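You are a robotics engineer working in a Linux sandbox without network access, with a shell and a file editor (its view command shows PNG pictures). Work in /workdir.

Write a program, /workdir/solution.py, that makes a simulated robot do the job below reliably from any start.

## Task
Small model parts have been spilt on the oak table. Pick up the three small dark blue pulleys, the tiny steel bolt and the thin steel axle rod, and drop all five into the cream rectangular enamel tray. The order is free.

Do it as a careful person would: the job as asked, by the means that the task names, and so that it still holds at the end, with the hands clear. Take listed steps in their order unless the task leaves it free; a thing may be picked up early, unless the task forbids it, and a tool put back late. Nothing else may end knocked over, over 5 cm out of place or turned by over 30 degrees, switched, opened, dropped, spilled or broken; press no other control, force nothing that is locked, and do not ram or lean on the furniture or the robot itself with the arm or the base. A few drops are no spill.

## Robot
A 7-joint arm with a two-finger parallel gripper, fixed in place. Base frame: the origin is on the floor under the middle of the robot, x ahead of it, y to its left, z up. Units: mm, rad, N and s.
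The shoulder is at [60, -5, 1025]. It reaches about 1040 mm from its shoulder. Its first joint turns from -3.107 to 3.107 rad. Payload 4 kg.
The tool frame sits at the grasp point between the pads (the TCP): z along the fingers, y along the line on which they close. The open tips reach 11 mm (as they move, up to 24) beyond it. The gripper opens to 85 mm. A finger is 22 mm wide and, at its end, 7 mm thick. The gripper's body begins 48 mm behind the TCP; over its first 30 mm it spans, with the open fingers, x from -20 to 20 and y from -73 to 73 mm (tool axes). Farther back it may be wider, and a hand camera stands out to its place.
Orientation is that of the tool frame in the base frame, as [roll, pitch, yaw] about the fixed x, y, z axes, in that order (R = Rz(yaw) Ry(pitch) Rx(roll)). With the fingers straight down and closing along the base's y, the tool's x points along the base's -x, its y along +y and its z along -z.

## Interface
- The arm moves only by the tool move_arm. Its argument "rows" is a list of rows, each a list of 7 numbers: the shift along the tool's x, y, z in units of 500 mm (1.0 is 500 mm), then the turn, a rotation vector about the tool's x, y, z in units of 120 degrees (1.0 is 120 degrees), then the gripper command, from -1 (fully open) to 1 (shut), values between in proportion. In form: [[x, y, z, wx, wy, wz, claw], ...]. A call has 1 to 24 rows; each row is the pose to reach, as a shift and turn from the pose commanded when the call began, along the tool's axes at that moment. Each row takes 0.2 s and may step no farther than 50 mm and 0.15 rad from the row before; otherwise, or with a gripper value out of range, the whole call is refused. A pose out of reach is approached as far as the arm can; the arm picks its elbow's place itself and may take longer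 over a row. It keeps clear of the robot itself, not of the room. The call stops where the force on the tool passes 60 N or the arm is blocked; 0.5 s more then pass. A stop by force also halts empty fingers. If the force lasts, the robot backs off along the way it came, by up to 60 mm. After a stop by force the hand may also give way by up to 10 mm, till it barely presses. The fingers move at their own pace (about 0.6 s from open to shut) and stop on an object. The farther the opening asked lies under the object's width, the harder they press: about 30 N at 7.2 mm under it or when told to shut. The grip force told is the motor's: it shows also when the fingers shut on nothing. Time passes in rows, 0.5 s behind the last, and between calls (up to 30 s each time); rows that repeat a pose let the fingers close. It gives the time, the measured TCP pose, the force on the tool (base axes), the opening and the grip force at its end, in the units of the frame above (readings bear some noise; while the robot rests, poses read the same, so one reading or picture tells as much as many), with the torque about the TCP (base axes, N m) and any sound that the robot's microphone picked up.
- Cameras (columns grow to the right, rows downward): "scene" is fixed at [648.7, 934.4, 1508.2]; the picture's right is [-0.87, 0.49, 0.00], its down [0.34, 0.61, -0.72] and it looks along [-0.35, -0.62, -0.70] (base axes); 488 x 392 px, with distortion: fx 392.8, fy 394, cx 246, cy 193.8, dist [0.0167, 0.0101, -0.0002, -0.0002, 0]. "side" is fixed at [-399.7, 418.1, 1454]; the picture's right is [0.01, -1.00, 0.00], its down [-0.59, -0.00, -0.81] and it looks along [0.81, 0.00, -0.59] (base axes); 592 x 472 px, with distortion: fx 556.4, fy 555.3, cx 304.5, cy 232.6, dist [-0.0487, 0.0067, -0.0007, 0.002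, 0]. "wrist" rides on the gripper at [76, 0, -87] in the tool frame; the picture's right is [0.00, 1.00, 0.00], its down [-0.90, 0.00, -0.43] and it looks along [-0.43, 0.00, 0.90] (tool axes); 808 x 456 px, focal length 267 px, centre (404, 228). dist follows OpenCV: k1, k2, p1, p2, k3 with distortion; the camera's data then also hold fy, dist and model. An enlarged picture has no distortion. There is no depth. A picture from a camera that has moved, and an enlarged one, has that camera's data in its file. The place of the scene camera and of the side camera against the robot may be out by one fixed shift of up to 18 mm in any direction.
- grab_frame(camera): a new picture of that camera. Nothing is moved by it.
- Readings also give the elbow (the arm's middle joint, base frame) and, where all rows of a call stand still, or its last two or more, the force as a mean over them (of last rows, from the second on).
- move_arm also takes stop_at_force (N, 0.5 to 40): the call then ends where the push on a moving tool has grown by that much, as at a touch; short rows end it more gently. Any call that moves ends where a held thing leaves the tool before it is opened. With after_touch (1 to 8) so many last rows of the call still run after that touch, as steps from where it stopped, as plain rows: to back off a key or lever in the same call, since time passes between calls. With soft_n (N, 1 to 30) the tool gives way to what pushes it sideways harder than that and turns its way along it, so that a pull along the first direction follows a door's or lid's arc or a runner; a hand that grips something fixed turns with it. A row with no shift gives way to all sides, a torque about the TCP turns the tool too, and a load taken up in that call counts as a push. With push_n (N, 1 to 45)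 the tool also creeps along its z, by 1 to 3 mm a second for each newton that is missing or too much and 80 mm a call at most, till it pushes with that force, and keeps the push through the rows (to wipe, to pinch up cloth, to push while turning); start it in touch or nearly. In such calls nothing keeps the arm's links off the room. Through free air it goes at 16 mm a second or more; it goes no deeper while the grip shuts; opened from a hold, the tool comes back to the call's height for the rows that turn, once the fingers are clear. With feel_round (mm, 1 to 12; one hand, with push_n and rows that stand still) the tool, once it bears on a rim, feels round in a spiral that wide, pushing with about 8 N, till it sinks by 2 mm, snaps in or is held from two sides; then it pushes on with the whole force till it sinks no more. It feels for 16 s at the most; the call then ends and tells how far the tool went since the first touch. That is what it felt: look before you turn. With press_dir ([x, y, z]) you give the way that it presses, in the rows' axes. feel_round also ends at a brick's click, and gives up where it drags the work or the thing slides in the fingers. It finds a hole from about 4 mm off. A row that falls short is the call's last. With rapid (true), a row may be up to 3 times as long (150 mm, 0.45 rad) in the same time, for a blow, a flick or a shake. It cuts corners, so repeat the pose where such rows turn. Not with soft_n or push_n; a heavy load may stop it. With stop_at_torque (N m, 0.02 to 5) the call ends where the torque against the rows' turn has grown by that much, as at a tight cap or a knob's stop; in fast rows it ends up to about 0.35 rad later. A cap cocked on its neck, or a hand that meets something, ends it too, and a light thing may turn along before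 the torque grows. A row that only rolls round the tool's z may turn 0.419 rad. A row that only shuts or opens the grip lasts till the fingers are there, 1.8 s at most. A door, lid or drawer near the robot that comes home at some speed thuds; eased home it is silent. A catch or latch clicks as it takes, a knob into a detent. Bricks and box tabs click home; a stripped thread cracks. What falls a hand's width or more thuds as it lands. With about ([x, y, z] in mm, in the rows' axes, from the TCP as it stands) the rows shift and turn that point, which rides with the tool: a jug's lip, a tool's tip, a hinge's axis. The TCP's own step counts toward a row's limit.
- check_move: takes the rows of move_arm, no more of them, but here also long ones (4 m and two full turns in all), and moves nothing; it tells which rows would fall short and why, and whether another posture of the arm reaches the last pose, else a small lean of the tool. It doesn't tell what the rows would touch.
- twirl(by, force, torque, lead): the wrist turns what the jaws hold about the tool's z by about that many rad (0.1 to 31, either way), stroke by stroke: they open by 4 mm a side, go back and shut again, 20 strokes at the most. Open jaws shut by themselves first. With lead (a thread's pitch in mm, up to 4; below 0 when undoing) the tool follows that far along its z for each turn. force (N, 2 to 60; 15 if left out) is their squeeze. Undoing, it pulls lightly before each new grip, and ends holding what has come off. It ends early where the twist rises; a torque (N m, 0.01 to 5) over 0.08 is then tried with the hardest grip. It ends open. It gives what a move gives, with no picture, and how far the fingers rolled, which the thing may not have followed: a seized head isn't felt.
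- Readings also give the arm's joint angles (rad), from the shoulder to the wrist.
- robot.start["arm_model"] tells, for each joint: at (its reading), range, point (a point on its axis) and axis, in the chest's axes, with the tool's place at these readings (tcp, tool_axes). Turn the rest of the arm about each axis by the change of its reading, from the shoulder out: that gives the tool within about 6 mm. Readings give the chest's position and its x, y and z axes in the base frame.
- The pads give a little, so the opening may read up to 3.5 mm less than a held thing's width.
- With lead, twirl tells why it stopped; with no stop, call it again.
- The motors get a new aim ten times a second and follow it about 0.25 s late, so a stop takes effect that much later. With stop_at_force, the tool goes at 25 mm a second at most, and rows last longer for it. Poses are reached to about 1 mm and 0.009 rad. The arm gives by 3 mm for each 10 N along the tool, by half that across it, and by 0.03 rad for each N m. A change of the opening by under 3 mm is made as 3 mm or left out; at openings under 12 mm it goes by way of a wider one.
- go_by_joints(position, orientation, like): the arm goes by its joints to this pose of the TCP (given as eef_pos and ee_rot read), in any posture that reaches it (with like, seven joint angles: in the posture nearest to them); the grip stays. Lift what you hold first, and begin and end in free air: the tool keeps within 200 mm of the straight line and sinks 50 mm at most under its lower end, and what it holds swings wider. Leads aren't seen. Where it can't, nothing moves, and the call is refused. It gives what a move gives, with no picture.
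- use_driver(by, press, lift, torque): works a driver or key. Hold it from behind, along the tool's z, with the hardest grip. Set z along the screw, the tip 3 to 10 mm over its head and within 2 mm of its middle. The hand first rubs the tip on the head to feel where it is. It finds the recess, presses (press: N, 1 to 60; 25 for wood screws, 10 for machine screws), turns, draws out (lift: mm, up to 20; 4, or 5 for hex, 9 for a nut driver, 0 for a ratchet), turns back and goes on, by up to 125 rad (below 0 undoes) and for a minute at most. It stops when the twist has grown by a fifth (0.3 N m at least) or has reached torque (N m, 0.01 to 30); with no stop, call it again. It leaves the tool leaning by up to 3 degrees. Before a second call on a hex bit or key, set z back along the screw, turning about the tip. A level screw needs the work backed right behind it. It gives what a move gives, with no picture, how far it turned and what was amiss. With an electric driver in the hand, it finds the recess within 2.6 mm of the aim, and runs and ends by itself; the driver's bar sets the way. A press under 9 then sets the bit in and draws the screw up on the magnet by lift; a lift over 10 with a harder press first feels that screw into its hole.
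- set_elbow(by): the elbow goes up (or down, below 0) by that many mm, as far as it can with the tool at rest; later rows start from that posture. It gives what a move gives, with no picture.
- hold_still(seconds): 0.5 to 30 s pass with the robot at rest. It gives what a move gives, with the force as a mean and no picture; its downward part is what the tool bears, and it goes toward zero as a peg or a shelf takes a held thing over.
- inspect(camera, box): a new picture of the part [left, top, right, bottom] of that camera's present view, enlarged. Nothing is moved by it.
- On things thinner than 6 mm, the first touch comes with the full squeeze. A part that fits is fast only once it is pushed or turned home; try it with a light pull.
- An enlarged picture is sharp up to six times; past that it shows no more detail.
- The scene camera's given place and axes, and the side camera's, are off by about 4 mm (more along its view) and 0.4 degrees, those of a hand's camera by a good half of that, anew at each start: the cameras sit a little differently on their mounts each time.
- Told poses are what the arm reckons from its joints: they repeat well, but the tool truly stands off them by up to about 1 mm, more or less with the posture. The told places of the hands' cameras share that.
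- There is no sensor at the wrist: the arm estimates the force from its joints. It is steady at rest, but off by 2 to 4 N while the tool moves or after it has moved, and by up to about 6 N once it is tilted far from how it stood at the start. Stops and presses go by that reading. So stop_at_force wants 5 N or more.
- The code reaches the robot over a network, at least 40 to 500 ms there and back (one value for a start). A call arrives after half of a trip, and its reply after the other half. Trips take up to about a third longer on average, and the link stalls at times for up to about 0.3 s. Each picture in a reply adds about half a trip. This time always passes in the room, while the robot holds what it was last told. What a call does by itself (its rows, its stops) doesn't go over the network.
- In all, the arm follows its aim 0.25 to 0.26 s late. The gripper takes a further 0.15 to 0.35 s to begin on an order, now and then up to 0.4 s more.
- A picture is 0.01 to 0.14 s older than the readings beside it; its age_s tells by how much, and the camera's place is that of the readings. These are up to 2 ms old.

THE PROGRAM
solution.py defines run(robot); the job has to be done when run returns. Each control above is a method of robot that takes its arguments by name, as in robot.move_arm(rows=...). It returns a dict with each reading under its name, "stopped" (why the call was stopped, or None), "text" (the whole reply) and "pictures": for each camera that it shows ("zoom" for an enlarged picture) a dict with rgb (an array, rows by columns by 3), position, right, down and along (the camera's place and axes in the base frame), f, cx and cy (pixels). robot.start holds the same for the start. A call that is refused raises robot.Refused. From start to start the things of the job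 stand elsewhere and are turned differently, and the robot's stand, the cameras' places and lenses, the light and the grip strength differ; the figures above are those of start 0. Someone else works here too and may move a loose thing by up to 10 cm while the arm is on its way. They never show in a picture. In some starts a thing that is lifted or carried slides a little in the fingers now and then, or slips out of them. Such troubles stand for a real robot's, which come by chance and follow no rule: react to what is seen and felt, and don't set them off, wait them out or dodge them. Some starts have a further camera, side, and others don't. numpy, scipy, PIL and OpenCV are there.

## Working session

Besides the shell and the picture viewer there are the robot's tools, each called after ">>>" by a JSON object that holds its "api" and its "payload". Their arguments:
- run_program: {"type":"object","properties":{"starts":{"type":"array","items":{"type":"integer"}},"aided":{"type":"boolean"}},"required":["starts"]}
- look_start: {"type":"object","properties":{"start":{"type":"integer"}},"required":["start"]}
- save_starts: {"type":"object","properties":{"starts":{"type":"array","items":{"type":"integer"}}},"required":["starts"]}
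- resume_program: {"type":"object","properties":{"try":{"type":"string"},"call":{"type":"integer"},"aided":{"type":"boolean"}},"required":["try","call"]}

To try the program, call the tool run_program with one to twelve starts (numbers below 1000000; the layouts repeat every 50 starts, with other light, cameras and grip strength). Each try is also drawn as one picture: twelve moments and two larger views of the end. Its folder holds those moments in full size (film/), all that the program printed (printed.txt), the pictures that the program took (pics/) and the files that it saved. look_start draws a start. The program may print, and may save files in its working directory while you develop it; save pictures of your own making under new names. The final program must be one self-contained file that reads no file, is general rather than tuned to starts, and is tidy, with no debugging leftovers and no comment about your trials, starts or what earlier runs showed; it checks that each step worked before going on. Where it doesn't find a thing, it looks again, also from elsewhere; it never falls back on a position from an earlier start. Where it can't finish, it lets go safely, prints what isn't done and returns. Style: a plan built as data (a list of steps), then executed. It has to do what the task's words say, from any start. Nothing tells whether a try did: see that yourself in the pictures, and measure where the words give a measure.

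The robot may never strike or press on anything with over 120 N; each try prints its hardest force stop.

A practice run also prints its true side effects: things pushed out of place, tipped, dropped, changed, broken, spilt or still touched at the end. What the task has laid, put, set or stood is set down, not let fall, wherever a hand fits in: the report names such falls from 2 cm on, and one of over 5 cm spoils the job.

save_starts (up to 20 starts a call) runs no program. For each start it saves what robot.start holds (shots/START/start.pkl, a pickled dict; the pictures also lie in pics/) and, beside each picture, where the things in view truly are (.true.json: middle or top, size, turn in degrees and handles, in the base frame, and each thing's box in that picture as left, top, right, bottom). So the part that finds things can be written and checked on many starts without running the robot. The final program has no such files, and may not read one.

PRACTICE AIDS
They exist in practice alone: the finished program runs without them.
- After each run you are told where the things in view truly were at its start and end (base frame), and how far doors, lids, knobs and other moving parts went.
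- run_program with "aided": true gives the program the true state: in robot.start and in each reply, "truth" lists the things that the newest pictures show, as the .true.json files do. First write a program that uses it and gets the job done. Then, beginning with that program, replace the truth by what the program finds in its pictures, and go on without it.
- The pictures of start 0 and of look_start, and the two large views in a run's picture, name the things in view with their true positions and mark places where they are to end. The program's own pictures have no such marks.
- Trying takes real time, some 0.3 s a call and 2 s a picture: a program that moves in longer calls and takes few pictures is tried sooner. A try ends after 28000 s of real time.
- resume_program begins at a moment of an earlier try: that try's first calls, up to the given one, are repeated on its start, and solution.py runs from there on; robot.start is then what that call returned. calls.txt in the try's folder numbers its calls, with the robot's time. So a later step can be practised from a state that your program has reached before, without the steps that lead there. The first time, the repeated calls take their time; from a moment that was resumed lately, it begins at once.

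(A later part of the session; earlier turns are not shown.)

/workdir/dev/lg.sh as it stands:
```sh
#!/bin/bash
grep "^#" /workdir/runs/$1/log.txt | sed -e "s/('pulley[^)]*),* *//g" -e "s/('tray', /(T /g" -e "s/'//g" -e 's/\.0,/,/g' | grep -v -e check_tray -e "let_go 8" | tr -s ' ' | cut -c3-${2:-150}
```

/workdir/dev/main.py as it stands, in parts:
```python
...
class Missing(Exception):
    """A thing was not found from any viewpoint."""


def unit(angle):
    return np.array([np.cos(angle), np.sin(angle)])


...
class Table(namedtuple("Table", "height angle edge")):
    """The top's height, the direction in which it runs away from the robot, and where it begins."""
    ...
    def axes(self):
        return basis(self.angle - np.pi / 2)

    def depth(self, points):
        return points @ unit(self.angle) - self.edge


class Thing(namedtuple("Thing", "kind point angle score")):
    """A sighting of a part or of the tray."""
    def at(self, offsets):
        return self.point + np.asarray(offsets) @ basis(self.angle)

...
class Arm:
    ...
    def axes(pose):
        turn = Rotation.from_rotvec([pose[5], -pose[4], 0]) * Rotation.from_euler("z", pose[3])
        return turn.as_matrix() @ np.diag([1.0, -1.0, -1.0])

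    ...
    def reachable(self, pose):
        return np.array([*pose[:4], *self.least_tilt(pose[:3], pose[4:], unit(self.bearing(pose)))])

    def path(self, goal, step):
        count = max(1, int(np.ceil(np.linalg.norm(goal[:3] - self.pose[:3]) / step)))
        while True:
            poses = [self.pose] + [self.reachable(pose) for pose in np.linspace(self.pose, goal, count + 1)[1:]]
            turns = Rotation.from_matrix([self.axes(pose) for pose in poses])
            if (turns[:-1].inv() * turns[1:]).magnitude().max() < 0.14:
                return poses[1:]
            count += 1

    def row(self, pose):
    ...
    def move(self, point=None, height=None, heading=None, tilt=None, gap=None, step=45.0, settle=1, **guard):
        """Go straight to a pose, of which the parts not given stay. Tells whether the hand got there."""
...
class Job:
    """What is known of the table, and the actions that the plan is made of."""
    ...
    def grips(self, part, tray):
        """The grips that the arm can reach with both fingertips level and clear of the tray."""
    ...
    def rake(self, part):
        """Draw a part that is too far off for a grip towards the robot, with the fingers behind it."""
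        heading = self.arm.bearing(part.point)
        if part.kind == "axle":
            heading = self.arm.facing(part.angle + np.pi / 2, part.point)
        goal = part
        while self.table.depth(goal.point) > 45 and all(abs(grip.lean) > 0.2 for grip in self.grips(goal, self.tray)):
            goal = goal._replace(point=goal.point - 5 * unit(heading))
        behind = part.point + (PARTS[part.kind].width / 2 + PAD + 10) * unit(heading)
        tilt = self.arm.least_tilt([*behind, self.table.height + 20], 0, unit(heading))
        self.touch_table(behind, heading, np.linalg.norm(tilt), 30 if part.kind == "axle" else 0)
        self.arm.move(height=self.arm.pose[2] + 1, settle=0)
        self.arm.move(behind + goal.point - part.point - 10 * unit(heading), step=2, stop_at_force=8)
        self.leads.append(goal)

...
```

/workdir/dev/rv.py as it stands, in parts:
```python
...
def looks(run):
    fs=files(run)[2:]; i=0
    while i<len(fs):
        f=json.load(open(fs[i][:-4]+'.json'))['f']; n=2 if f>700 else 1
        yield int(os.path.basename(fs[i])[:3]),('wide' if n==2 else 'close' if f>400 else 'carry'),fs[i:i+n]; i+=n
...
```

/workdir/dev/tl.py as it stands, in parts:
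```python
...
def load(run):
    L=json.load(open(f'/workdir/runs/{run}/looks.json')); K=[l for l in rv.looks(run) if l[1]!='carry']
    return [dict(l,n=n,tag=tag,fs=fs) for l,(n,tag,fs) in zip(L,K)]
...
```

```bash
cd /workdir; cat dev/drop2.py; cat dev/aid.py; cat dev/main.py dev/drop2.py dev/aid.py dev/log.py > solution.py
```

```text
# ---- dev: let parts go while moving across the rim
_convey, _deliver = Job.convey, Job.deliver
def deliver(self, kind, grip):
    if not hasattr(self, "rng"):
        self.rng = np.random.default_rng(int(abs(self.robot.start["eef_pos"][0]) * 10) + SEED); self.left = dict(DROPS)
    self.kind = kind
    return _deliver(self, kind, grip)
def convey(self, point, heading, grip, step=30):
    arm = self.arm
    if point is not self.tray.point or self.left[self.kind] <= 0:
        return _convey(self, point, heading, grip, step)
    self.left[self.kind] -= 1
    poses = arm.path(np.array([*point, self.table.height + CARRY, heading, *(grip.lean * unit(heading))]), 30)
    want = self.rng.uniform(25, 75)
    k = int(np.argmin([abs(self.tray.outside(p[:2]) - want) for p in poses]))
    poses = (poses + poses[-1:] * 3)[:k + 4]; rows = []
    for i, p in enumerate(poses):
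        if i == k: arm.gap = max(13, arm.state["finger_gap"] + 12)
        rows.append(arm.row(p))
    arm.state = arm.robot.move_arm(rows=rows); arm.pose = arm.measured(poses[-1][3])
    raise Setback("dropped")
Job.deliver, Job.convey = deliver, convey
SEED = 2
DROPS = dict(pulley=1, bolt=1, axle=1)


# ---- dev: truth in place of the steel detectors, and a record of each look
import json
VIEWS = []; RECORD = []; LAST = {}
_look, _parts = Job.look, View.parts
class Spy:
    def __init__(s, robot): s.r = robot; s.Refused = robot.Refused; s.start = robot.start
    def __getattr__(s, name):
        def call(**k):
            r = getattr(s.r, name)(**k)
            if name == "inspect":
                for t in r.get("truth", []): LAST[(t["name"], round(t["centre"][0]), round(t["centre"][1]))] = t
            return r
        return call
def look(self, point, heading, lens, before=None):
    if not isinstance(self.robot, Spy): self.robot = Spy(self.robot)
    LAST.clear()
    r = _look(self, point, heading, lens, before)
    RECORD.append(dict(point=[float(x) for x in point], half=lens.half, before=next((i for i, v in VIEWS if v is before), None), table=[float(x) for x in self.table], truth=list(LAST.values()),
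                       tray=None if self.tray is None else [*map(float, self.tray.point), float(self.tray.angle)]))
    VIEWS[:] = [x for x in VIEWS if self.post and x[1] is self.post.view] + [(len(RECORD) - 1, r.view)]
    json.dump(RECORD, open("looks.json", "w"))
    return r
Job.look = look
```

>>> {"api": "run_program", "payload": {"starts": [116,117,118,119,120,125], "aided": true}}

```text
start 116: the program ran to its end; ended at 321 s after 142 calls; force stops 0; side effects: none; picture: runs/026_start116/film.png
truly, at the start (base frame, mm): small blue pulley middle [335.0, 569.0, 765.0], turned 76.0 degrees; enamel parts tray middle [457.0, 311.0, 772.0], turned 56.0 degrees; small blue pulley middle [679.0, 170.0, 765.0], turned -89.0 degrees; small blue pulley middle [404.0, 512.0, 765.0], turned 136.0 degrees; medium steel axle middle [710.0, 293.0, 762.0], turned -90.0 degrees
truly, at the end (base frame, mm): small blue pulley middle [459.0, 366.0, 769.0], turned -105.0 degrees; enamel parts tray middle [446.0, 320.0, 772.0], turned 55.0 degrees; small blue pulley middle [428.0, 320.0, 769.0], turned -47.0 degrees; small blue pulley middle [444.0, 344.0, 769.0], turned 134.0 degrees; small steel bolt middle [382.0, 297.0, 768.0], turned 75.0 degrees; medium steel axle middle [484.0, 323.0, 766.0], turned -44.0 degrees; medium perforated strip middle [611.0, 470.0, 761.0], turned -41.0 degrees; brass flywheel middle [541.0, 584.0, 764.0], turned -45.0 degrees; tie-on ticket middle [614.0, 584.0, 760.0], turned 160.0 degrees; knurled brush cap middle [772.0, 409.0, 814.0], turned -45.0 degrees; electric motor shaft middle [771.0, 408.0, 792.0], turned to 0.0 degrees (shut 0.0, open 360.0); red thread middle [699.0, 557.0, 763.0]; grease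 brush middle [482.0, 697.0, 765.0], turned -37.0 degrees
truly, parts that move: electric motor shaft turns from 0 (shut) to 360 (open) degrees: 0 at the start, 0 to 0 on the way, 0 at the end; electric motor reversing lever turns from 0 (shut) to 28 (open) degrees: 0 at the start, 0 to 0 on the way, 0 at the end; nickel motor reversing lever turns from 0 (shut) to 24 (open) degrees: -0 at the start, -0 to -0 on the way, -0 at the end; nickel motor brake lever turns from 0 (shut) to 20 (open) degrees: -0 at the start, -0 to -0 on the way, -0 at the end; brown motor brake lever turns from 0 (shut) to 20 (open) degrees: -0 at the start, -0 to -0 on the way, -0 at the end; red motor reversing lever turns from 0 (shut) to 16 (open) degrees: -0 at the start, -0 to -0 on the way, -0 at the end; brown motor reversing lever turns from 0 (shut) to -24 (open) degrees: 0 at the start, 0 to 0 on the way, 0 at the end; red motor brake lever turns from 0 (shut) to 14 (open) degrees: -0 at the start, -0 to -0 on the way, -0 at the end
axle: dropped
bolt: dropped
pulley: dropped
All five parts are seen lying in the tray.

start 117: the program ran to its end; ended at 267 s after 129 calls; force stops 0; side effects: none; picture: runs/026_start117/film.png
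truly, at the start (base frame, mm): small blue pulley middle [198.0, 606.0, 765.0], turned 53.0 degrees; enamel parts tray middle [425.0, 320.0, 772.0], turned -96.0 degrees; small blue pulley middle [544.0, 100.0, 765.0], turned 166.0 degrees; small blue pulley middle [206.0, 505.0, 765.0], turned -94.0 degrees; small steel bolt middle [597.0, 287.0, 764.0], turned 88.0 degrees; medium steel axle middle [563.0, 236.0, 762.0], turned 50.0 degrees; medium perforated strip middle [576.0, 435.0, 761.0], turned -41.0 degrees
truly, at the end (base frame, mm): small blue pulley middle [414.0, 339.0, 775.0], turned -97.0 degrees; enamel parts tray middle [425.0, 320.0, 772.0], turned -96.0 degrees; small blue pulley middle [407.0, 278.0, 769.0], turned -179.0 degrees; small blue pulley middle [418.0, 366.0, 769.0], turned -75.0 degrees; small steel bolt middle [456.0, 309.0, 767.0], turned 11.0 degrees; medium steel axle middle [445.0, 315.0, 766.0], turned -20.0 degrees; medium perforated strip middle [576.0, 435.0, 761.0], turned -41.0 degrees; brass flywheel middle [505.0, 548.0, 764.0], turned -45.0 degrees; tie-on ticket middle [579.0, 548.0, 760.0], turned 160.0 degrees; electric motor shaft middle [736.0, 373.0, 792.0], turned to 0.0 degrees (shut 0.0, open 360.0); red thread middle [664.0, 522.0, 763.0]; grease brush middle [447.0, 661.0, 765.0], turned -37.0 degrees; electric motor middle [765.0, 362.0, 792.0], turned -45.0 degrees
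truly, parts that move: electric motor shaft turns from 0 (shut) to 360 (open) degrees: 0 at the start, 0 to 0 on the way, 0 at the end; red motor reversing lever turns from 0 (shut) to 16 (open) degrees: -0 at the start, -0 to -0 on the way, -0 at the end; brown motor brake lever turns from 0 (shut) to 20 (open) degrees: -0 at the start, -0 to -0 on the way, -0 at the end; red motor brake lever turns from 0 (shut) to 14 (open) degrees: -0 at the start, -0 to -0 on the way, -0 at the end; electric motor reversing lever turns from 0 (shut) to 28 (open) degrees: 0 at the start, 0 to 0 on the way, 0 at the end; nickel motor reversing lever turns from 0 (shut) to 24 (open) degrees: -0 at the start, -0 to -0 on the way, -0 at the end; nickel motor brake lever turns from 0 (shut) to 20 (open) degrees: -0 at the start, -0 to -0 on the way, -0 at the end; brown motor reversing lever turns from 0 (shut) to -24 (open) degrees: 0 at the start, 0 to 0 on the way, 0 at the end
axle: the part slipped from the fingers
axle: dropped
bolt: dropped
pulley: dropped
All five parts are seen lying in the tray.

start 118: the program ran to its end; ended at 252 s after 124 calls; force stops 0; side effects: none; picture: runs/026_start118/film.png
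truly, at the start (base frame, mm): small blue pulley middle [341.0, 637.0, 765.0], turned 87.0 degrees; enamel parts tray middle [496.0, 382.0, 772.0], turned 122.0 degrees; small blue pulley middle [660.0, 314.0, 765.0], turned -32.0 degrees; small blue pulley middle [290.0, 708.0, 765.0], turned -96.0 degrees; medium steel axle middle [755.0, 343.0, 762.0], turned 165.0 degrees
truly, at the end (base frame, mm): small blue pulley middle [510.0, 339.0, 775.0], turned 38.0 degrees; enamel parts tray middle [496.0, 382.0, 772.0], turned 122.0 degrees; small blue pulley middle [481.0, 388.0, 769.0], turned 54.0 degrees; small blue pulley middle [465.0, 414.0, 769.0], turned -36.0 degrees; small steel bolt middle [488.0, 372.0, 767.0], turned 174.0 degrees; medium steel axle middle [540.0, 377.0, 766.0], turned -157.0 degrees; medium perforated strip middle [647.0, 506.0, 761.0], turned -41.0 degrees; brass flywheel middle [576.0, 619.0, 764.0], turned -45.0 degrees; knurled brush cap middle [807.0, 444.0, 814.0], turned -45.0 degrees; tie-on ticket middle [650.0, 619.0, 760.0], turned 160.0 degrees; electric motor shaft middle [806.0, 443.0, 792.0], turned to 0.0 degrees (shut 0.0, open 360.0); red thread middle [734.0, 592.0, 763.0]; electric motor middle [835.0, 433.0, 792.0], turned -45.0 degrees
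truly, parts that move: electric motor shaft turns from 0 (shut) to 360 (open) degrees: 0 at the start, 0 to 0 on the way, 0 at the end; electric motor reversing lever turns from 0 (shut) to 28 (open) degrees: 0 at the start, 0 to 0 on the way, 0 at the end; nickel motor reversing lever turns from 0 (shut) to 24 (open) degrees: -0 at the start, -0 to -0 on the way, -0 at the end; nickel motor brake lever turns from 0 (shut) to 20 (open) degrees: -0 at the start, -0 to -0 on the way, -0 at the end; brown motor brake lever turns from 0 (shut) to 20 (open) degrees: -0 at the start, -0 to -0 on the way, -0 at the end; red motor brake lever turns from 0 (shut) to 14 (open) degrees: -0 at the start, -0 to -0 on the way, -0 at the end; red motor reversing lever turns from 0 (shut) to 16 (open) degrees: -0 at the start, -0 to -0 on the way, -0 at the end
axle: dropped
bolt: dropped
pulley: dropped
All five parts are seen lying in the tray.

start 119: the program ran to its end; ended at 312 s after 128 calls; force stops 0; side effects: none; picture: runs/026_start119/film.png
truly, at the start (base frame, mm): small blue pulley middle [368.0, 467.0, 765.0], turned -42.0 degrees; enamel parts tray middle [518.0, 248.0, 772.0], turned 160.0 degrees; small blue pulley middle [645.0, 387.0, 765.0], turned -15.0 degrees; small blue pulley middle [420.0, 533.0, 765.0], turned -117.0 degrees; medium steel axle middle [826.0, 181.0, 762.0], turned 104.0 degrees; medium perforated strip middle [611.0, 470.0, 761.0], turned -41.0 degrees; knurled brush cap middle [772.0, 409.0, 814.0], turned -45.0 degrees; electric motor shaft middle [771.0, 408.0, 792.0], turned to 0.0 degrees (shut 0.0, open 360.0); electric motor middle [800.0, 397.0, 792.0], turned -45.0 degrees; electric motor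 reversing lever middle [828.0, 363.0, 799.0], turned to 0.0 degrees (shut 0.0, open 28.0)
truly, at the end (base frame, mm): small blue pulley middle [521.0, 284.0, 769.0], turned 105.0 degrees; enamel parts tray middle [518.0, 248.0, 772.0], turned 160.0 degrees; small blue pulley middle [500.0, 241.0, 771.0], turned -62.0 degrees; small blue pulley middle [478.0, 273.0, 769.0], turned 170.0 degrees; small steel bolt middle [549.0, 242.0, 768.0], turned -141.0 degrees; medium steel axle middle [510.0, 226.0, 766.0], turned -109.0 degrees; medium perforated strip middle [611.0, 470.0, 761.0], turned -41.0 degrees; knurled brush cap middle [772.0, 409.0, 814.0], turned -45.0 degrees; electric motor shaft middle [771.0, 408.0, 792.0], turned to 0.0 degrees (shut 0.0, open 360.0); electric motor middle [800.0, 397.0, 792.0], turned -45.0 degrees; electric motor reversing lever middle [828.0, 363.0, 799.0], turned to 0.0 degrees (shut 0.0, open 28.0)
truly, parts that move: electric motor shaft turns from 0 (shut) to 360 (open) degrees: 0 at the start, 0 to 0 on the way, 0 at the end; electric motor reversing lever turns from 0 (shut) to 28 (open) degrees: 0 at the start, 0 to 0 on the way, 0 at the end; nickel motor reversing lever turns from 0 (shut) to 24 (open) degrees: -0 at the start, -0 to -0 on the way, -0 at the end; nickel motor brake lever turns from 0 (shut) to 20 (open) degrees: -0 at the start, -0 to -0 on the way, -0 at the end; brown motor brake lever turns from 0 (shut) to 20 (open) degrees: -0 at the start, -0 to -0 on the way, -0 at the end; red motor reversing lever turns from 0 (shut) to 16 (open) degrees: -0 at the start, -0 to -0 on the way, -0 at the end; brown motor reversing lever turns from 0 (shut) to -24 (open) degrees: 0 at the start, 0 to 0 on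 the way, 0 at the end; smooth black clockwork motor drive shaft turns from 0 (shut) to 360 (open) degrees: 0 at the start, 0 to 0 on the way, 0 at the end
axle: dropped
bolt: dropped
pulley: dropped
pulley: the fingers did not close on the pulley
All five parts are seen lying in the tray.

start 120: the program ran to its end; ended at 377 s after 180 calls; force stops 0; side effects: none; picture: runs/026_start120/film.png
truly, at the start (base frame, mm): small blue pulley middle [259.0, 544.0, 765.0], turned -47.0 degrees; enamel parts tray middle [483.0, 336.0, 772.0], turned 67.0 degrees; small blue pulley middle [542.0, 181.0, 765.0], turned -168.0 degrees; small blue pulley middle [297.0, 704.0, 765.0], turned -4.0 degrees; medium steel axle middle [768.0, 153.0, 762.0], turned -53.0 degrees
truly, at the end (base frame, mm): small blue pulley middle [463.0, 330.0, 769.0], turned -34.0 degrees; enamel parts tray middle [476.0, 339.0, 772.0], turned 67.0 degrees; small blue pulley middle [450.0, 302.0, 769.0], turned -136.0 degrees; small blue pulley middle [473.0, 357.0, 769.0], turned 81.0 degrees; small steel bolt middle [485.0, 385.0, 768.0], turned 36.0 degrees; medium steel axle middle [499.0, 331.0, 766.0], turned -23.0 degrees; medium perforated strip middle [647.0, 435.0, 761.0], turned -41.0 degrees; brass flywheel middle [576.0, 548.0, 764.0], turned -45.0 degrees; tie-on ticket middle [650.0, 548.0, 760.0], turned 160.0 degrees; grease brush middle [517.0, 661.0, 765.0], turned -37.0 degrees; knurled brush cap middle [807.0, 374.0, 814.0], turned -45.0 degrees; red thread middle [734.0, 522.0, 763.0]; electric motor shaft middle [806.0, 373.0, 792.0], turned to 0.0 degrees (shut 0.0, open 360.0)
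truly, parts that move: electric motor shaft turns from 0 (shut) to 360 (open) degrees: 0 at the start, 0 to 0 on the way, 0 at the end; electric motor reversing lever turns from 0 (shut) to 28 (open) degrees: 0 at the start, 0 to 0 on the way, 0 at the end; nickel motor reversing lever turns from 0 (shut) to 24 (open) degrees: -0 at the start, -0 to -0 on the way, -0 at the end; red motor reversing lever turns from 0 (shut) to 16 (open) degrees: -0 at the start, -0 to -0 on the way, -0 at the end; brown motor brake lever turns from 0 (shut) to 20 (open) degrees: -0 at the start, -0 to -0 on the way, -0 at the end; red motor brake lever turns from 0 (shut) to 14 (open) degrees: -0 at the start, -0 to -0 on the way, -0 at the end; nickel motor brake lever turns from 0 (shut) to 20 (open) degrees: -0 at the start, -0 to -0 on the way, -0 at the end; crackle black clockwork motor drive shaft turns from 0 (shut) to 360 (open) degrees: 0 at the start, 0 to 0 on the way, 0 at the end
axle: the part slipped from the fingers
axle: dropped
bolt: dropped
bolt: the part slipped from the fingers
pulley: dropped
All five parts are seen lying in the tray.

start 125: the program ran to its end; ended at 308 s after 150 calls; force stops 0; side effects: tray was pushed out of place; picture: runs/026_start125/film.png
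truly, at the start (base frame, mm): small blue pulley middle [257.0, 610.0, 765.0], turned 90.0 degrees; enamel parts tray middle [435.0, 358.0, 772.0], turned 119.0 degrees; small blue pulley middle [541.0, 473.0, 765.0], turned 104.0 degrees; small blue pulley middle [348.0, 490.0, 765.0], turned 105.0 degrees; medium steel axle middle [726.0, 179.0, 762.0], turned 131.0 degrees
truly, at the end (base frame, mm): small blue pulley middle [457.0, 310.0, 769.0], turned -152.0 degrees; enamel parts tray middle [474.0, 302.0, 772.0], turned 120.0 degrees; small blue pulley middle [470.0, 285.0, 769.0], turned -178.0 degrees; small blue pulley middle [485.0, 259.0, 769.0], turned 166.0 degrees; small steel bolt middle [441.0, 336.0, 768.0], turned 26.0 degrees; medium steel axle middle [494.0, 314.0, 766.0], turned -151.0 degrees; medium perforated strip middle [611.0, 470.0, 761.0], turned -41.0 degrees; brass flywheel middle [541.0, 584.0, 764.0], turned -45.0 degrees; knurled brush cap middle [772.0, 409.0, 814.0], turned -45.0 degrees; electric motor shaft middle [771.0, 408.0, 792.0], turned to 0.0 degrees (shut 0.0, open 360.0); tie-on ticket middle [614.0, 584.0, 760.0], turned 160.0 degrees; electric motor middle [800.0, 397.0, 792.0], turned -45.0 degrees
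truly, parts that move: electric motor shaft turns from 0 (shut) to 360 (open) degrees: 0 at the start, 0 to 0 on the way, 0 at the end; electric motor reversing lever turns from 0 (shut) to 28 (open) degrees: 0 at the start, 0 to 0 on the way, 0 at the end; nickel motor reversing lever turns from 0 (shut) to 24 (open) degrees: -0 at the start, -0 to -0 on the way, -0 at the end; nickel motor brake lever turns from 0 (shut) to 20 (open) degrees: -0 at the start, -0 to -0 on the way, -0 at the end; brown motor brake lever turns from 0 (shut) to 20 (open) degrees: -0 at the start, -0 to -0 on the way, -0 at the end; red motor reversing lever turns from 0 (shut) to 16 (open) degrees: -0 at the start, -0 to -0 on the way, -0 at the end; brown motor reversing lever turns from 0 (shut) to -24 (open) degrees: 0 at the start, 0 to 0 on the way, 0 at the end; red motor brake lever turns from 0 (shut) to 14 (open) degrees: -0 at the start, -0 to -0 on the way, -0 at the end
axle: dropped
bolt: dropped
pulley: dropped
All five parts are seen lying in the tray.
```

```bash
cd /workdir; dev/lg.sh 026_start125 170; grep "^# \(look\|make_room\)" runs/026_start125/log.txt | tail -12 | cut -c1-230; python3 - <<'E'
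import json
R=json.load(open('/workdir/runs/026_start125/looks.json'))
last=None
for i,r in enumerate(R):
    for t in r['truth']:
        if 'tray' in t['name']:
            c=(t['centre'],t['yaw'])
            if c!=last: print(i,c); last=c
E
```

```text
look 8 [146. 769.] 450 [] 
look 11 [373. 544.] 450 [(T 435, 360, 0.56), ] 
look 14 [601. 319.] 450 [(T 439, 356, 0.74), (bolt, 567, 322, 0.92)] 
look 17 [828. 94.] 450 [(axle, 727, 177, 0.88), (bolt, 833, 208, 0.42)] 
look 19 [439. 356.] 330 [(T 436, 358, 1.02), (bolt, 564, 324, 0.82), (bolt, 346, 471, 0.46)] 
look 21 [727. 177.] 235 [(axle, 726, 179, 0.78)] 
pick [axle, [726.14, 179.28], -2.42, 0.78] [[726.14, 179.28], 0.72, 0, 0]
deliver axle [[726.14, 179.28], 0.72, 0, 0]
let_go 1
look 33 [439. 356.] 330 [(T 474, 303, 0.89), (bolt, 564, 323, 0.74)] 
look 35 [474. 303.] 330 [(T 475, 302, 0.89), (axle, 566, 242, 0.95), (bolt, 564, 323, 0.89)] 
look 37 [488. 327.] 235 [(T 476, 301, 0.66), (bolt, 565, 322, 0.92)] 
look 39 [566. 242.] 235 [(axle, 567, 240, 0.96)] 
pick [axle, [566.93, 240.17], -1.51, 0.96] [[567.39, 232.18], 1.63, 0, -8]
deliver axle [[567.39, 232.18], 1.63, 0, -8]
look 53 [474. 303.] 330 [(axle, 493, 313, 0.97)] cmp
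look 55 [565. 322.] 235 [(axle, 493, 314, 0.93), (T 479, 304, 0.47), (bolt, 565, 323, 0.91)] 
pick [bolt, [565.09, 323.13], 0, 0.91] [[565.09, 323.13], 0.51, 0, 0.0]
deliver bolt [[565.09, 323.13], 0.51, 0, 0.0]
let_go 1
look 65 [474. 303.] 330 [(bolt, 556, 323, 0.79)] cmp
look 67 [565. 323.] 235 [(axle, 493, 314, 0.94), (T 477, 303, 0.42), (bolt, 558, 323, 0.95)] 
pick [bolt, [557.77, 323.24], 0, 0.95] [[553.41, 320.79], 0.51, 0, -5.0]
deliver bolt [[553.41, 320.79], 0.51, 0, -5.0]
look 81 [474. 303.] 330 [(bolt, 441, 335, 1.0)] cmp
look 83 [259. 608.] 235 [] 
pick [pulley, [257.05, 608.86], 0, 0.9] [[257.05, 608.86], 1.3, 0, 0.0]
deliver pulley [[257.05, 608.86], 1.3, 0, 0.0]
let_go 1
look 95 [474. 303.] 330 [(axle, 492, 313, 0.54), ] cmp
look 97 [440. 351.] 235 [(axle, 494, 312, 0.94), (bolt, 441, 336, 0.86), (T 474, 302, 0.69), (bolt, 441, 376, 0.47)] 
look 99 [437. 395.] 235 [(axle, 493, 313, 0.97), (bolt, 441, 336, 0.83), (T 473, 302, 0.46), (bolt, 443, 376, 0.6)] 
pick [pulley, [437.07, 394.79], 0, 0.96] [[432.88, 399.09], 2.34, 0, 6.0]
deliver pulley [[432.88, 399.09], 2.34, 0, 6.0]
look 113 [474. 303.] 330 [(axle, 492, 312, 0.53)] cmp
look 115 [541. 473.] 235 [] 
pick [pulley, [540.12, 472.8], 0, 0.86] [[540.12, 472.8], 0.77, 0, 0.0]
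deliver pulley [[540.12, 472.8], 0.77, 0, 0.0]
look 131 [474. 303.] 330 [] cmp
look 133 [349. 489.] 235 [] 
pick [pulley, [347.64, 489.37], 0, 0.9] [[347.64, 489.37], 1.03, 0, 0.0]
deliver pulley [[347.64, 489.37], 1.03, 0, 0.0]
look 149 [474. 303.] 330 [(axle, 493, 311, 0.35)] cmp
let_go 1
# look 65 [474. 303.] 330 [('bolt', 556.0, 323.0, 0.79)] cmp
# look 67 [565. 323.] 235 [('axle', 493.0, 314.0, 0.94), ('tray', 477.0, 303.0, 0.42), ('bolt', 558.0, 323.0, 0.95)] 
# look 81 [474. 303.] 330 [('bolt', 441.0, 335.0, 1.0)] cmp
# look 83 [259. 608.] 235 [('pulley', 257.0, 609.0, 0.9)] 
# look 95 [474. 303.] 330 [('axle', 492.0, 313.0, 0.54), ('pulley', 437.0, 395.0, 0.98)] cmp
# look 97 [440. 351.] 235 [('axle', 494.0, 312.0, 0.94), ('bolt', 441.0, 336.0, 0.86), ('tray', 474.0, 302.0, 0.69), ('pulley', 437.0, 395.0, 0.97), ('bolt', 441.0, 376.0, 0.47)] 
# look 99 [437. 395.] 235 [('axle', 493.0, 313.0, 0.97), ('bolt', 441.0, 336.0, 0.83), ('tray', 473.0, 302.0, 0.46), ('pulley', 437.0, 395.0, 0.96), ('pulley', 350.0, 486.0, 0.73), ('bolt', 443.0, 376.0, 0.6)] 
# look 113 [474. 303.] 330 [('pulley', 456.0, 309.0, 0.92), ('axle', 492.0, 312.0, 0.53)] cmp
# look 115 [541. 473.] 235 [('pulley', 540.0, 473.0, 0.86)] 
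# look 131 [474. 303.] 330 [('pulley', 469.0, 284.0, 0.92), ('pulley', 456.0, 309.0, 0.91)] cmp
# look 133 [349. 489.] 235 [('pulley', 348.0, 489.0, 0.9)] 
# look 149 [474. 303.] 330 [('pulley', 456.0, 309.0, 0.91), ('pulley', 470.0, 284.0, 0.91), ('pulley', 485.0, 258.0, 0.91), ('axle', 493.0, 311.0, 0.35)] cmp
0 ([435.0, 358.0, 772.0], 119.0)
6 ([474.0, 302.0, 772.0], 120.0)
```

```bash
cd /workdir; grep -n -A22 "^# pick \['axle', \[726" runs/026_start125/log.txt | cut -c1-150; ls runs/026_start125/film
```

```text
16:# pick ['axle', [726.14, 179.28], -2.42, 0.78] [[726.14, 179.28], 0.72, 0.0, 0]
17-22 t42.5 rows 3 claw 0.60  [725.8 179.7 904.6] gap 16.8 f [-2.   0.2 -1.2] 
18-23 t46.5 rows 17 claw 0.60 F [726.  179.1 819.5] gap 16.8 f [-0.2  1.   0.2] 
19-24 t51.6 rows 24 claw 0.60 F [725.3 179.3 784.5] gap 16.8 f [-0.7  0.9  0.4] stopped in row 22: the force on the tool changed by as much as was ask
20-25 t52.4 rows 1 claw 0.60  [725.4 179.3 784.4] gap 16.8 f [-0.7  0.9  1.4] 
21-26 t54.7 rows 4 claw 1.00  [725.5 179.4 784.3] gap 3.8 f [0.1 1.2 2.1] 
22-27 t56.5 rows 6 claw 1.00  [726.2 179.6 827.4] gap 3.8 f [-1.2  1.5 -1. ] 
23-# deliver axle [[726.14, 179.28], 0.72, 0.0, 0]
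24-28 t58.0 rows 4 claw 1.00  [653.1 224.4 829. ] gap 3.8 f [-0.6  0.5 -0.7] 
25-29 t60.1 rows 7 claw 1.00  [523.6 304.4 827.9] gap 3.8 f [-0.6 -0.1 -0.7] 
26-30 t61.5 rows 4 claw 0.63  [436.7 358.3 827.8] gap 16.1 f [-0.9  0.6 -1.1] 
27-# let_go 1
28-# check_tray
29-31 t62.8 rows 2 claw 0.63  [437.4 358.3 905.4] gap 16.1 f [-0.3  0.2 -2.2] 
30-32 t66.2 rows 14 claw 0.63  [ 408.1  337.8 1001.5] gap 16.1 f [-1.4  0.4 -1.8] 
31-# look 33 [439. 356.] 330 [('tray', 474.0, 303.0, 0.89), ('pulley', 348.0, 488.0, 0.89), ('bolt', 564.0, 323.0, 0.74)] 
32-34 t69.7 rows 4 claw 0.63  [ 442.8  284.1 1001. ] gap 16.1 f [-1.7  1.7 -1.5] 
33-# look 35 [474. 303.] 330 [('tray', 475.0, 302.0, 0.89), ('axle', 566.0, 242.0, 0.95), ('bolt', 564.0, 323.0, 0.89)] 
34-36 t74.7 rows 14 claw 0.63  [511.6 285.2 906.9] gap 16.1 f [-0.8  0.5 -0.5] 
35-# look 37 [488. 327.] 235 [('tray', 476.0, 301.0, 0.66), ('bolt', 565.0, 322.0, 0.92)] 
36-38 t77.8 rows 6 claw 0.63  [569.4 193.5 905.9] gap 16.1 f [-1.7  0.3 -1.3] 
37-# look 39 [566. 242.] 235 [('axle', 567.0, 240.0, 0.96)] 
38-# pick ['axle', [566.93, 240.17], -1.51, 0.96] [[567.39, 232.18], 1.63, 0.0, -8]
00_0s.png
01_17s.png
02_35s.png
03_58s.png
04_80s.png
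05_102s.png
06_134s.png
07_165s.png
08_196s.png
09_232s.png
10_276s.png
11_308s.png
```

View /workdir/runs/026_start125/film.png

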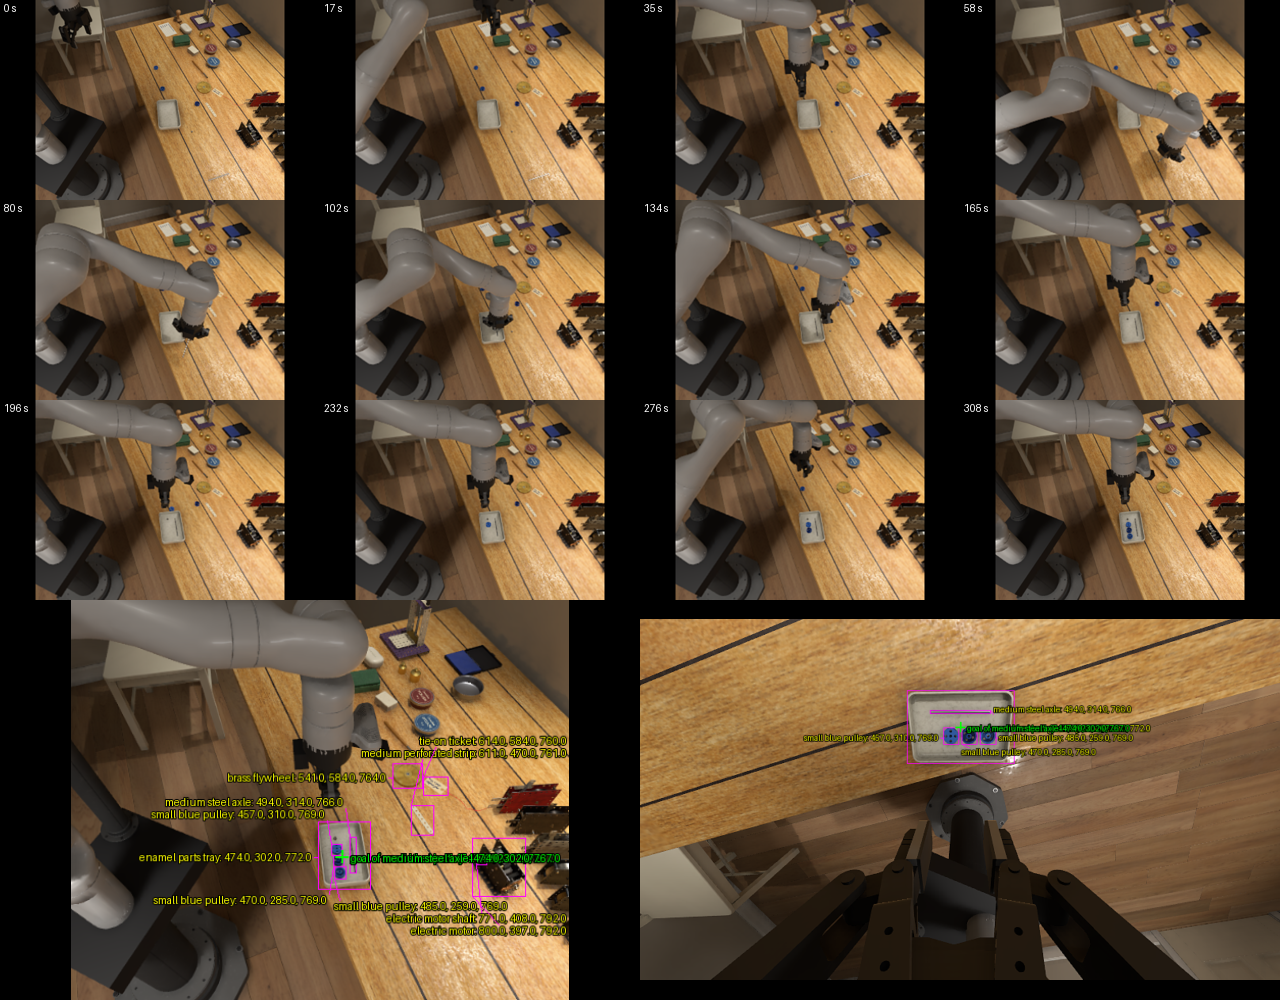

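```bash
cd /workdir; cat dev/main.py dev/log.py > solution.py; python3 - <<'E'
import json,glob
for f in sorted(glob.glob('/workdir/runs/*/looks.json')):
    R=json.load(open(f)); last=None; out=[]
    for i,r in enumerate(R):
        for t in r['truth']:
            if 'parts tray' in t['name']:
                c=(t['centre'][0],t['centre'][1],t['yaw'])
                if last is None or abs(c[0]-last[0])+abs(c[1]-last[1])>3: out.append((i,*map(int,c))); last=c
    if len(out)>1: print(f.split('/')[3],out)
E
```

```text
015_start25 [(0, 435, 358, 119), (19, 424, 352, 118), (23, 419, 349, 118), (30, 410, 345, 117)]
015_start26 [(0, 529, 379, 14), (19, 537, 381, 15), (27, 539, 374, 15)]
015_start28 [(0, 402, 526, -142), (23, 397, 531, -141)]
015_start29 [(0, 416, 424, 102), (26, 406, 422, 103)]
016_start69 [(0, 518, 247, 160), (19, 489, 257, 160), (40, 481, 233, 161), (51, 478, 223, 162)]
016_start71 [(0, 423, 451, -43), (22, 444, 432, -42), (48, 460, 417, -42), (54, 442, 434, -43)]
016_start72 [(0, 489, 335, -132), (20, 468, 355, -133)]
016_start74 [(0, 490, 397, 178), (31, 467, 398, 177)]
016_start76 [(0, 529, 379, 14), (20, 555, 386, 15), (29, 574, 392, 15), (40, 572, 387, 14)]
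018_start51 [(0, 432, 277, 67), (62, 410, 286, 67)]
018_start52 [(0, 527, 352, 143), (22, 511, 330, 143)]
018_start53 [(0, 443, 453, 55), (24, 464, 439, 55), (50, 444, 453, 55), (56, 423, 468, 55)]
018_start54 [(0, 496, 285, 153), (21, 482, 259, 153)]
018_start56 [(0, 499, 464, -137), (39, 481, 485, -137), (45, 473, 493, -138)]
018_start57 [(0, 281, 527, -86), (20, 255, 524, -85), (27, 281, 527, -85)]
018_start58 [(0, 467, 396, 15), (20, 460, 418, 15), (35, 458, 426, 15)]
018_start59 [(0, 416, 385, -83), (16, 390, 383, -83), (21, 381, 382, -83), (29, 407, 385, -83)]
019_start51 [(0, 432, 277, 67), (6, 474, 330, 65), (12, 454, 341, 65), (17, 446, 345, 65)]
019_start52 [(0, 527, 352, 143), (122, 506, 368, 143)]
019_start53 [(0, 443, 453, 55), (7, 421, 468, 55), (11, 412, 474, 55)]
019_start56 [(0, 499, 464, -137), (10, 481, 485, -138), (13, 472, 493, -137)]
019_start57 [(0, 281, 527, -86), (9, 255, 524, -85)]
019_start58 [(0, 467, 396, 15), (19, 465, 403, 15)]
021_start60 [(0, 482, 306, -137), (7, 475, 400, -139)]
022_start111 [(0, 487, 367, -42), (6, 478, 313, -40), (11, 459, 292, -41)]
022_start112 [(0, 390, 328, -45), (10, 380, 339, -45)]
022_start66 [(0, 457, 311, 56), (9, 444, 320, 55)]
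023_start111 [(0, 487, 367, -42), (12, 485, 369, -42), (17, 483, 372, -42), (22, 479, 375, -42), (27, 475, 379, -43), (32, 471, 383, -42)]
026_start116 [(0, 457, 311, 56), (9, 446, 320, 55)]
026_start120 [(0, 483, 336, 67), (9, 476, 339, 67)]
026_start125 [(0, 435, 358, 119), (6, 474, 302, 120)]
```

>>> {"api": "run_program", "payload": {"starts": [125]}}

```text
start 125: the program ran to its end; ended at 219 s after 108 calls; force stops 0; side effects: none; picture: runs/027_start125/film.png
truly, at the start (base frame, mm): small blue pulley middle [257.0, 610.0, 765.0], turned 90.0 degrees; enamel parts tray middle [435.0, 358.0, 772.0], turned 119.0 degrees; small blue pulley middle [541.0, 473.0, 765.0], turned 104.0 degrees; small blue pulley middle [348.0, 490.0, 765.0], turned 105.0 degrees; medium steel axle middle [726.0, 179.0, 762.0], turned 131.0 degrees
truly, at the end (base frame, mm): small blue pulley middle [418.0, 367.0, 769.0], turned 139.0 degrees; enamel parts tray middle [435.0, 358.0, 772.0], turned 119.0 degrees; small blue pulley middle [432.0, 342.0, 769.0], turned -178.0 degrees; small blue pulley middle [447.0, 315.0, 769.0], turned 166.0 degrees; small steel bolt middle [403.0, 393.0, 768.0], turned 22.0 degrees; medium steel axle middle [456.0, 368.0, 766.0], turned -151.0 degrees; medium perforated strip middle [611.0, 470.0, 761.0], turned -41.0 degrees; brass flywheel middle [541.0, 584.0, 764.0], turned -45.0 degrees; tie-on ticket middle [614.0, 584.0, 760.0], turned 160.0 degrees; knurled brush cap middle [772.0, 409.0, 814.0], turned -45.0 degrees; electric motor shaft middle [771.0, 408.0, 792.0], turned to 0.0 degrees (shut 0.0, open 360.0); red thread middle [699.0, 557.0, 763.0]; grease brush middle [482.0, 697.0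, 765.0], turned -37.0 degrees
truly, parts that move: electric motor shaft turns from 0 (shut) to 360 (open) degrees: 0 at the start, 0 to 0 on the way, 0 at the end; electric motor reversing lever turns from 0 (shut) to 28 (open) degrees: 0 at the start, 0 to 0 on the way, 0 at the end; nickel motor reversing lever turns from 0 (shut) to 24 (open) degrees: -0 at the start, -0 to -0 on the way, -0 at the end; nickel motor brake lever turns from 0 (shut) to 20 (open) degrees: -0 at the start, -0 to -0 on the way, -0 at the end; brown motor brake lever turns from 0 (shut) to 20 (open) degrees: -0 at the start, -0 to -0 on the way, -0 at the end; red motor reversing lever turns from 0 (shut) to 16 (open) degrees: -0 at the start, -0 to -0 on the way, -0 at the end; brown motor reversing lever turns from 0 (shut) to -24 (open) degrees: 0 at the start, 0 to 0 on the way, 0 at the end; red motor brake lever turns from 0 (shut) to 14 (open) degrees: -0 at the start, -0 to -0 on the way, -0 at the end
All five parts are seen lying in the tray.
```

```bash
cd /workdir; python3 - <<'E'
import glob,re,math
for f in sorted(glob.glob('runs/*/log.txt')):
    r=int(f.split('/')[1][:3])
    if r<12: continue
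    last=None; ev=[]
    for l in open(f):
        if l.startswith('# look'):
            m=re.match(r'# look (\d+) \[.*?\] (\d+)',l)
            t=re.search(r"\('tray', ([\d.-]+), ([\d.-]+), ([\d.]+)",l)
            if t and m and m.group(2)=='330' and float(t.group(3))>0.7:
                p=(float(t.group(1)),float(t.group(2)))
                if last and math.dist(p,last)>35: print(f.split('/')[1],'call',m.group(1),last,p,round(math.dist(p,last)),ev[-4:], open(f.replace('log','printed')).read().split('\n')[:2])
                last=p
        elif l.startswith('# '): ev.append(' '.join(l.split()[1:3])[:14])
E
```

```text
019_start51 call 31 (433.0, 275.0) (476.0, 328.0) 68 ["pick ['axle',", 'deliver axle', 'let_go 1', 'check_tray'] ['axle: dropped', 'axle: dropped']
020_start51 call 32 (433.0, 275.0) (455.0, 362.0) 90 ["pick ['axle',", 'deliver axle', 'check_tray'] ['All five parts are seen lying in the tray.', '']
021_start60 call 46 (484.0, 309.0) (475.0, 397.0) 88 ["pick ['axle',", 'deliver axle', 'let_go 1', 'check_tray'] ['axle: the part slipped from the fingers', 'axle: dropped']
022_start111 call 33 (484.0, 369.0) (475.0, 316.0) 54 ["pick ['axle',", 'deliver axle', 'let_go 1', 'check_tray'] ['axle: dropped', 'put the axle into the tray: no axle was found']
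024_start179 call 33 (416.0, 427.0) (458.0, 494.0) 79 ["pick ['axle',", 'deliver axle', 'let_go 1', 'check_tray'] ['axle: the part slipped from the fingers', 'All five parts are seen lying in the tray.']
026_start125 call 33 (436.0, 358.0) (474.0, 303.0) 67 ["pick ['axle',", 'deliver axle', 'let_go 1', 'check_tray'] ['axle: dropped', 'bolt: dropped']
```

```bash
cd /workdir; grep -m1 -A19 "^# pick \['axle'" runs/024_start179/log.txt | cut -c1-200 | tail -14;  grep -m1 -A16 "^# pick \['axle'" runs/020_start51/log.txt | cut -c1-200 | tail -11; grep -m1 -A14 "^# pick \['axle'" runs/019_start51/log.txt | cut -c1-200 | tail -8
```

```text
27 t57.8 rows 6 claw 1.00  [726.4 288.7 827.4] gap 4.1 f [ 0.3 -1.   0.7] 
# deliver axle [[727.52, 289.47], 0.78, 0.01, 0]
28 t59.4 rows 4 claw 1.00  [649.1 324.  828.5] gap 4.1 f [-1.2 -1.   0.7] 
29 t61.4 rows 7 claw 1.00  [509.4 386.6 829.1] gap 0.0 f [-0.8  0.   0.4] stopped in row 7: the held thing left the tool; the commanded pose is now the measured one
# let_go 1
30 t63.2 rows 4 claw 0.69  [509.7 386.4 829.3] gap 12.9 f [-0.8  0.   0.4] 
# check_tray
31 t64.3 rows 2 claw 0.69  [509.1 386.2 904.5] gap 12.9 f [-1.5 -2.5 -0.4] 
32 t67.4 rows 12 claw 0.69  [ 378.3  420.5 1001.5] gap 12.9 f [-0.4  0.3  1.9] 
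# look 33 [414. 429.] 330 [('tray', 458.0, 494.0, 0.73), ('pulley', 277.0, 552.0, 0.72), ('bolt', 479.0, 276.0, 0.95)] 
34 t70.9 rows 4 claw 0.69  [ 422.7  487.2 1001. ] gap 12.9 f [-1.  -1.4  0.4] 
# look 35 [458. 494.] 330 [('tray', 458.0, 495.0, 1.07), ('axle', 530.0, 384.0, 0.97)] 
36 t75.8 rows 12 claw 0.69  [560.5 315.2 906.9] gap 12.9 f [-1.9  1.2  1.6] 
# look 37 [564. 362.] 235 [('axle', 528.0, 381.0, 0.95)] 
27 t55.4 rows 6 claw 1.00  [564.  254.1 827.4] gap 4.0 f [-0.4  0.2  0.4] 
# deliver axle [[564.18, 254.25], 0.61, 0.0, 0]
28 t57.2 rows 6 claw 1.00  [432.  274.1 827.4] gap 4.0 f [-1.2 -1.8  0. ] 
# check_tray
30 t58.7 rows 2 claw 1.00  [432.4 274.6 903.8] gap 4.0 f [-1.2  0.   1.9] 
31 t62.1 rows 14 claw 1.00  [ 402.1  292.2 1000.6] gap 4.0 f [-1.1 -0.8 -0.4] 
# look 32 [436. 278.] 330 [('tray', 455.0, 362.0, 1.08)] 
33 t65.7 rows 4 claw 1.00  [ 421.2  378.  1000.1] gap 4.0 f [-0.5 -1.1  0.7] 
# look 34 [455. 362.] 330 [('tray', 454.0, 362.0, 1.06)] 
35 t70.5 rows 13 claw 1.00  [473.6 352.3 827.4] gap 4.0 f [ 0.2 -0.7 -0.2] 
# let_go 8.0
# deliver axle [[563.63, 254.16], 0.61, 0.0, 0]
28 t54.9 rows 4 claw 0.62  [458.2 270.6 827.2] gap 16.0 f [-1.   0.1  1.6] 
# let_go 1
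# check_tray
29 t56.0 rows 2 claw 0.62  [459.4 270.7 904.1] gap 16.0 f [-1.1 -1.5  0.8] 
30 t59.2 rows 13 claw 0.62  [ 403.1  291.9 1001. ] gap 16.0 f [-1.4  0.5  2.5] 
# look 31 [436. 278.] 330 [('tray', 476.0, 328.0, 1.09)] 
32 t62.0 rows 4 claw 0.62  [ 444.   343.4 1001.2] gap 16.0 f [-0.5 -0.5  0.1] 
```

```bash
cd /workdir; cp dev/main.py dev/main_v8.py; python3 - <<'E'
p='dev/main.py'; s=open(p).read()
def rep(a,b):
    global s
    assert s.count(a)==1,(a,s.count(a))
    s=s.replace(a,b)
rep('''        count = max(1, int(np.ceil(np.linalg.norm(goal[:3] - self.pose[:3]) / step)))
        while True:
            poses = [self.pose] + [self.reachable(pose) for pose in np.linspace(self.pose, goal, count + 1)[1:]]
            turns = Rotation.from_matrix([self.axes(pose) for pose in poses])
            if (turns[:-1].inv() * turns[1:]).magnitude().max() < 0.14:
                return poses[1:]
            count += 1
''','''        least = max(1, int(np.ceil(np.linalg.norm(goal[:3] - self.pose[:3]) / step)))
        for count in range(least, least + 100):
            poses = [self.pose] + [self.reachable(pose) for pose in np.linspace(self.pose, goal, count + 1)[1:]]
            turns = Rotation.from_matrix([self.axes(pose) for pose in poses])
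            if (turns[:-1].inv() * turns[1:]).magnitude().max() < 0.14:
                break
        return poses[1:]
''')
rep('''        goal = part
        while self.table.depth(goal.point) > 45 and all(abs(grip.lean) > 0.2 for grip in self.grips(goal, self.tray)):
            goal = goal._replace(point=goal.point - 5 * unit(heading))
''','''        for length in range(0, 250, 5):
            goal = part._replace(point=part.point - length * unit(heading))
            if self.table.depth(goal.point) < 45 or any(abs(grip.lean) < 0.2 for grip in self.grips(goal, self.tray)):
                break
        else:
            raise Missing(f"the {part.kind} lies out of reach")
''')
rep('''        self.arm.move(behind + goal.point - part.point - 10 * unit(heading), step=2, stop_at_force=8)
''','''        self.arm.move(behind - (length + 10) * unit(heading), step=2, stop_at_force=8)
''')
rep('''    """A thing was not found from any viewpoint."""''','''    """A thing was not found from any viewpoint, or can't be got at."""''')
open(p,'w').write(s)
E
awk 'length>120{print FILENAME":"FNR": "length}' dev/main.py
cat > dev/t12.py <<'E'
import sys,pickle,numpy as np
sys.path.insert(0,'/workdir/dev')
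from main import *
class R:
    start=pickle.load(open('/workdir/shots/0/start.pkl','rb')); Refused=RuntimeError
job=Job(R()); job.table=Table(760,np.radians(45),500); job.tray=Thing('tray',np.array([350.,452]),0.5,1)
job.touch_table=lambda *a: print('   touch',[np.round(x,2) for x in a],end='')
job.arm.move=lambda *a,**k: print(' move',np.round(a[0]),end='') if a else None
for r in (780,820,860,890,925):
    for b in (10,):
        for d in (0,15,30,60,90,-30):
            p=Thing('axle',job.arm.shoulder[:2]+r*unit(np.radians(b)),np.radians(b+d),1)
            g=list(job.grips(p,job.tray))
            print(r,d,'grips',len(g),end='')
            if not g:
                try: job.rake(p)
                except Missing as e: print(' ',e,end='')
            print()
E
python3 dev/t12.py
```

```text
780 0 grips 7
780 15 grips 7
780 30 grips 7
780 60 grips 5
780 90 grips 0   touch [array([850.8 , 139.34]), np.float64(0.17), np.float64(0.24), np.int64(30)] move [792. 129.]
780 -30 grips 7
820 0 grips 7
820 15 grips 7
820 30 grips 7
820 60 grips 0   touch [array([889.16, 134.43]), np.float64(-0.35), np.float64(0.41), np.int64(30)] move [819. 160.]
820 90 grips 0   touch [array([890.19, 146.29]), np.float64(0.17), np.float64(0.36), np.int64(30)] move [792. 129.]
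820 -30 grips 7
860 0 grips 4
860 15 grips 3
860 30 grips 1
860 60 grips 0   touch [array([928.55, 141.37]), np.float64(-0.35), np.float64(0.57), np.int64(30)] move [820. 181.]
860 90 grips 0   touch [array([929.59, 153.23]), np.float64(0.17), np.float64(0.49), np.int64(30)] move [792. 129.]
860 -30 grips 1
890 0 grips 0  the axle lies out of reach
890 15 grips 0  the axle lies out of reach
890 30 grips 0   touch [array([951.26, 136.83]), np.float64(-0.87), np.float64(0.87), np.int64(30)] move [816. 298.]
890 60 grips 0   touch [array([958.09, 146.58]), np.float64(-0.35), np.float64(0.71), np.int64(30)] move [817. 198.]
890 90 grips 0   touch [array([959.13, 158.44]), np.float64(0.17), np.float64(0.59), np.int64(30)] move [792. 129.]
890 -30 grips 0   touch [array([944.35, 176.06]), np.float64(1.22), np.float64(0.87), np.int64(30)] move [873. -21.]
925 0 grips 0  the axle lies out of reach
925 15 grips 0  the axle lies out of reach
925 30 grips 0  the axle lies out of reach
925 60 grips 0   touch [array([992.56, 152.66]), np.float64(-0.35), np.float64(0.87), np.int64(30)] move [814. 218.]
925 90 grips 0   touch [array([993.6 , 164.52]), np.float64(0.17), np.float64(0.72), np.int64(30)] move [792. 129.]
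925 -30 grips 0  the axle lies out of reach
```

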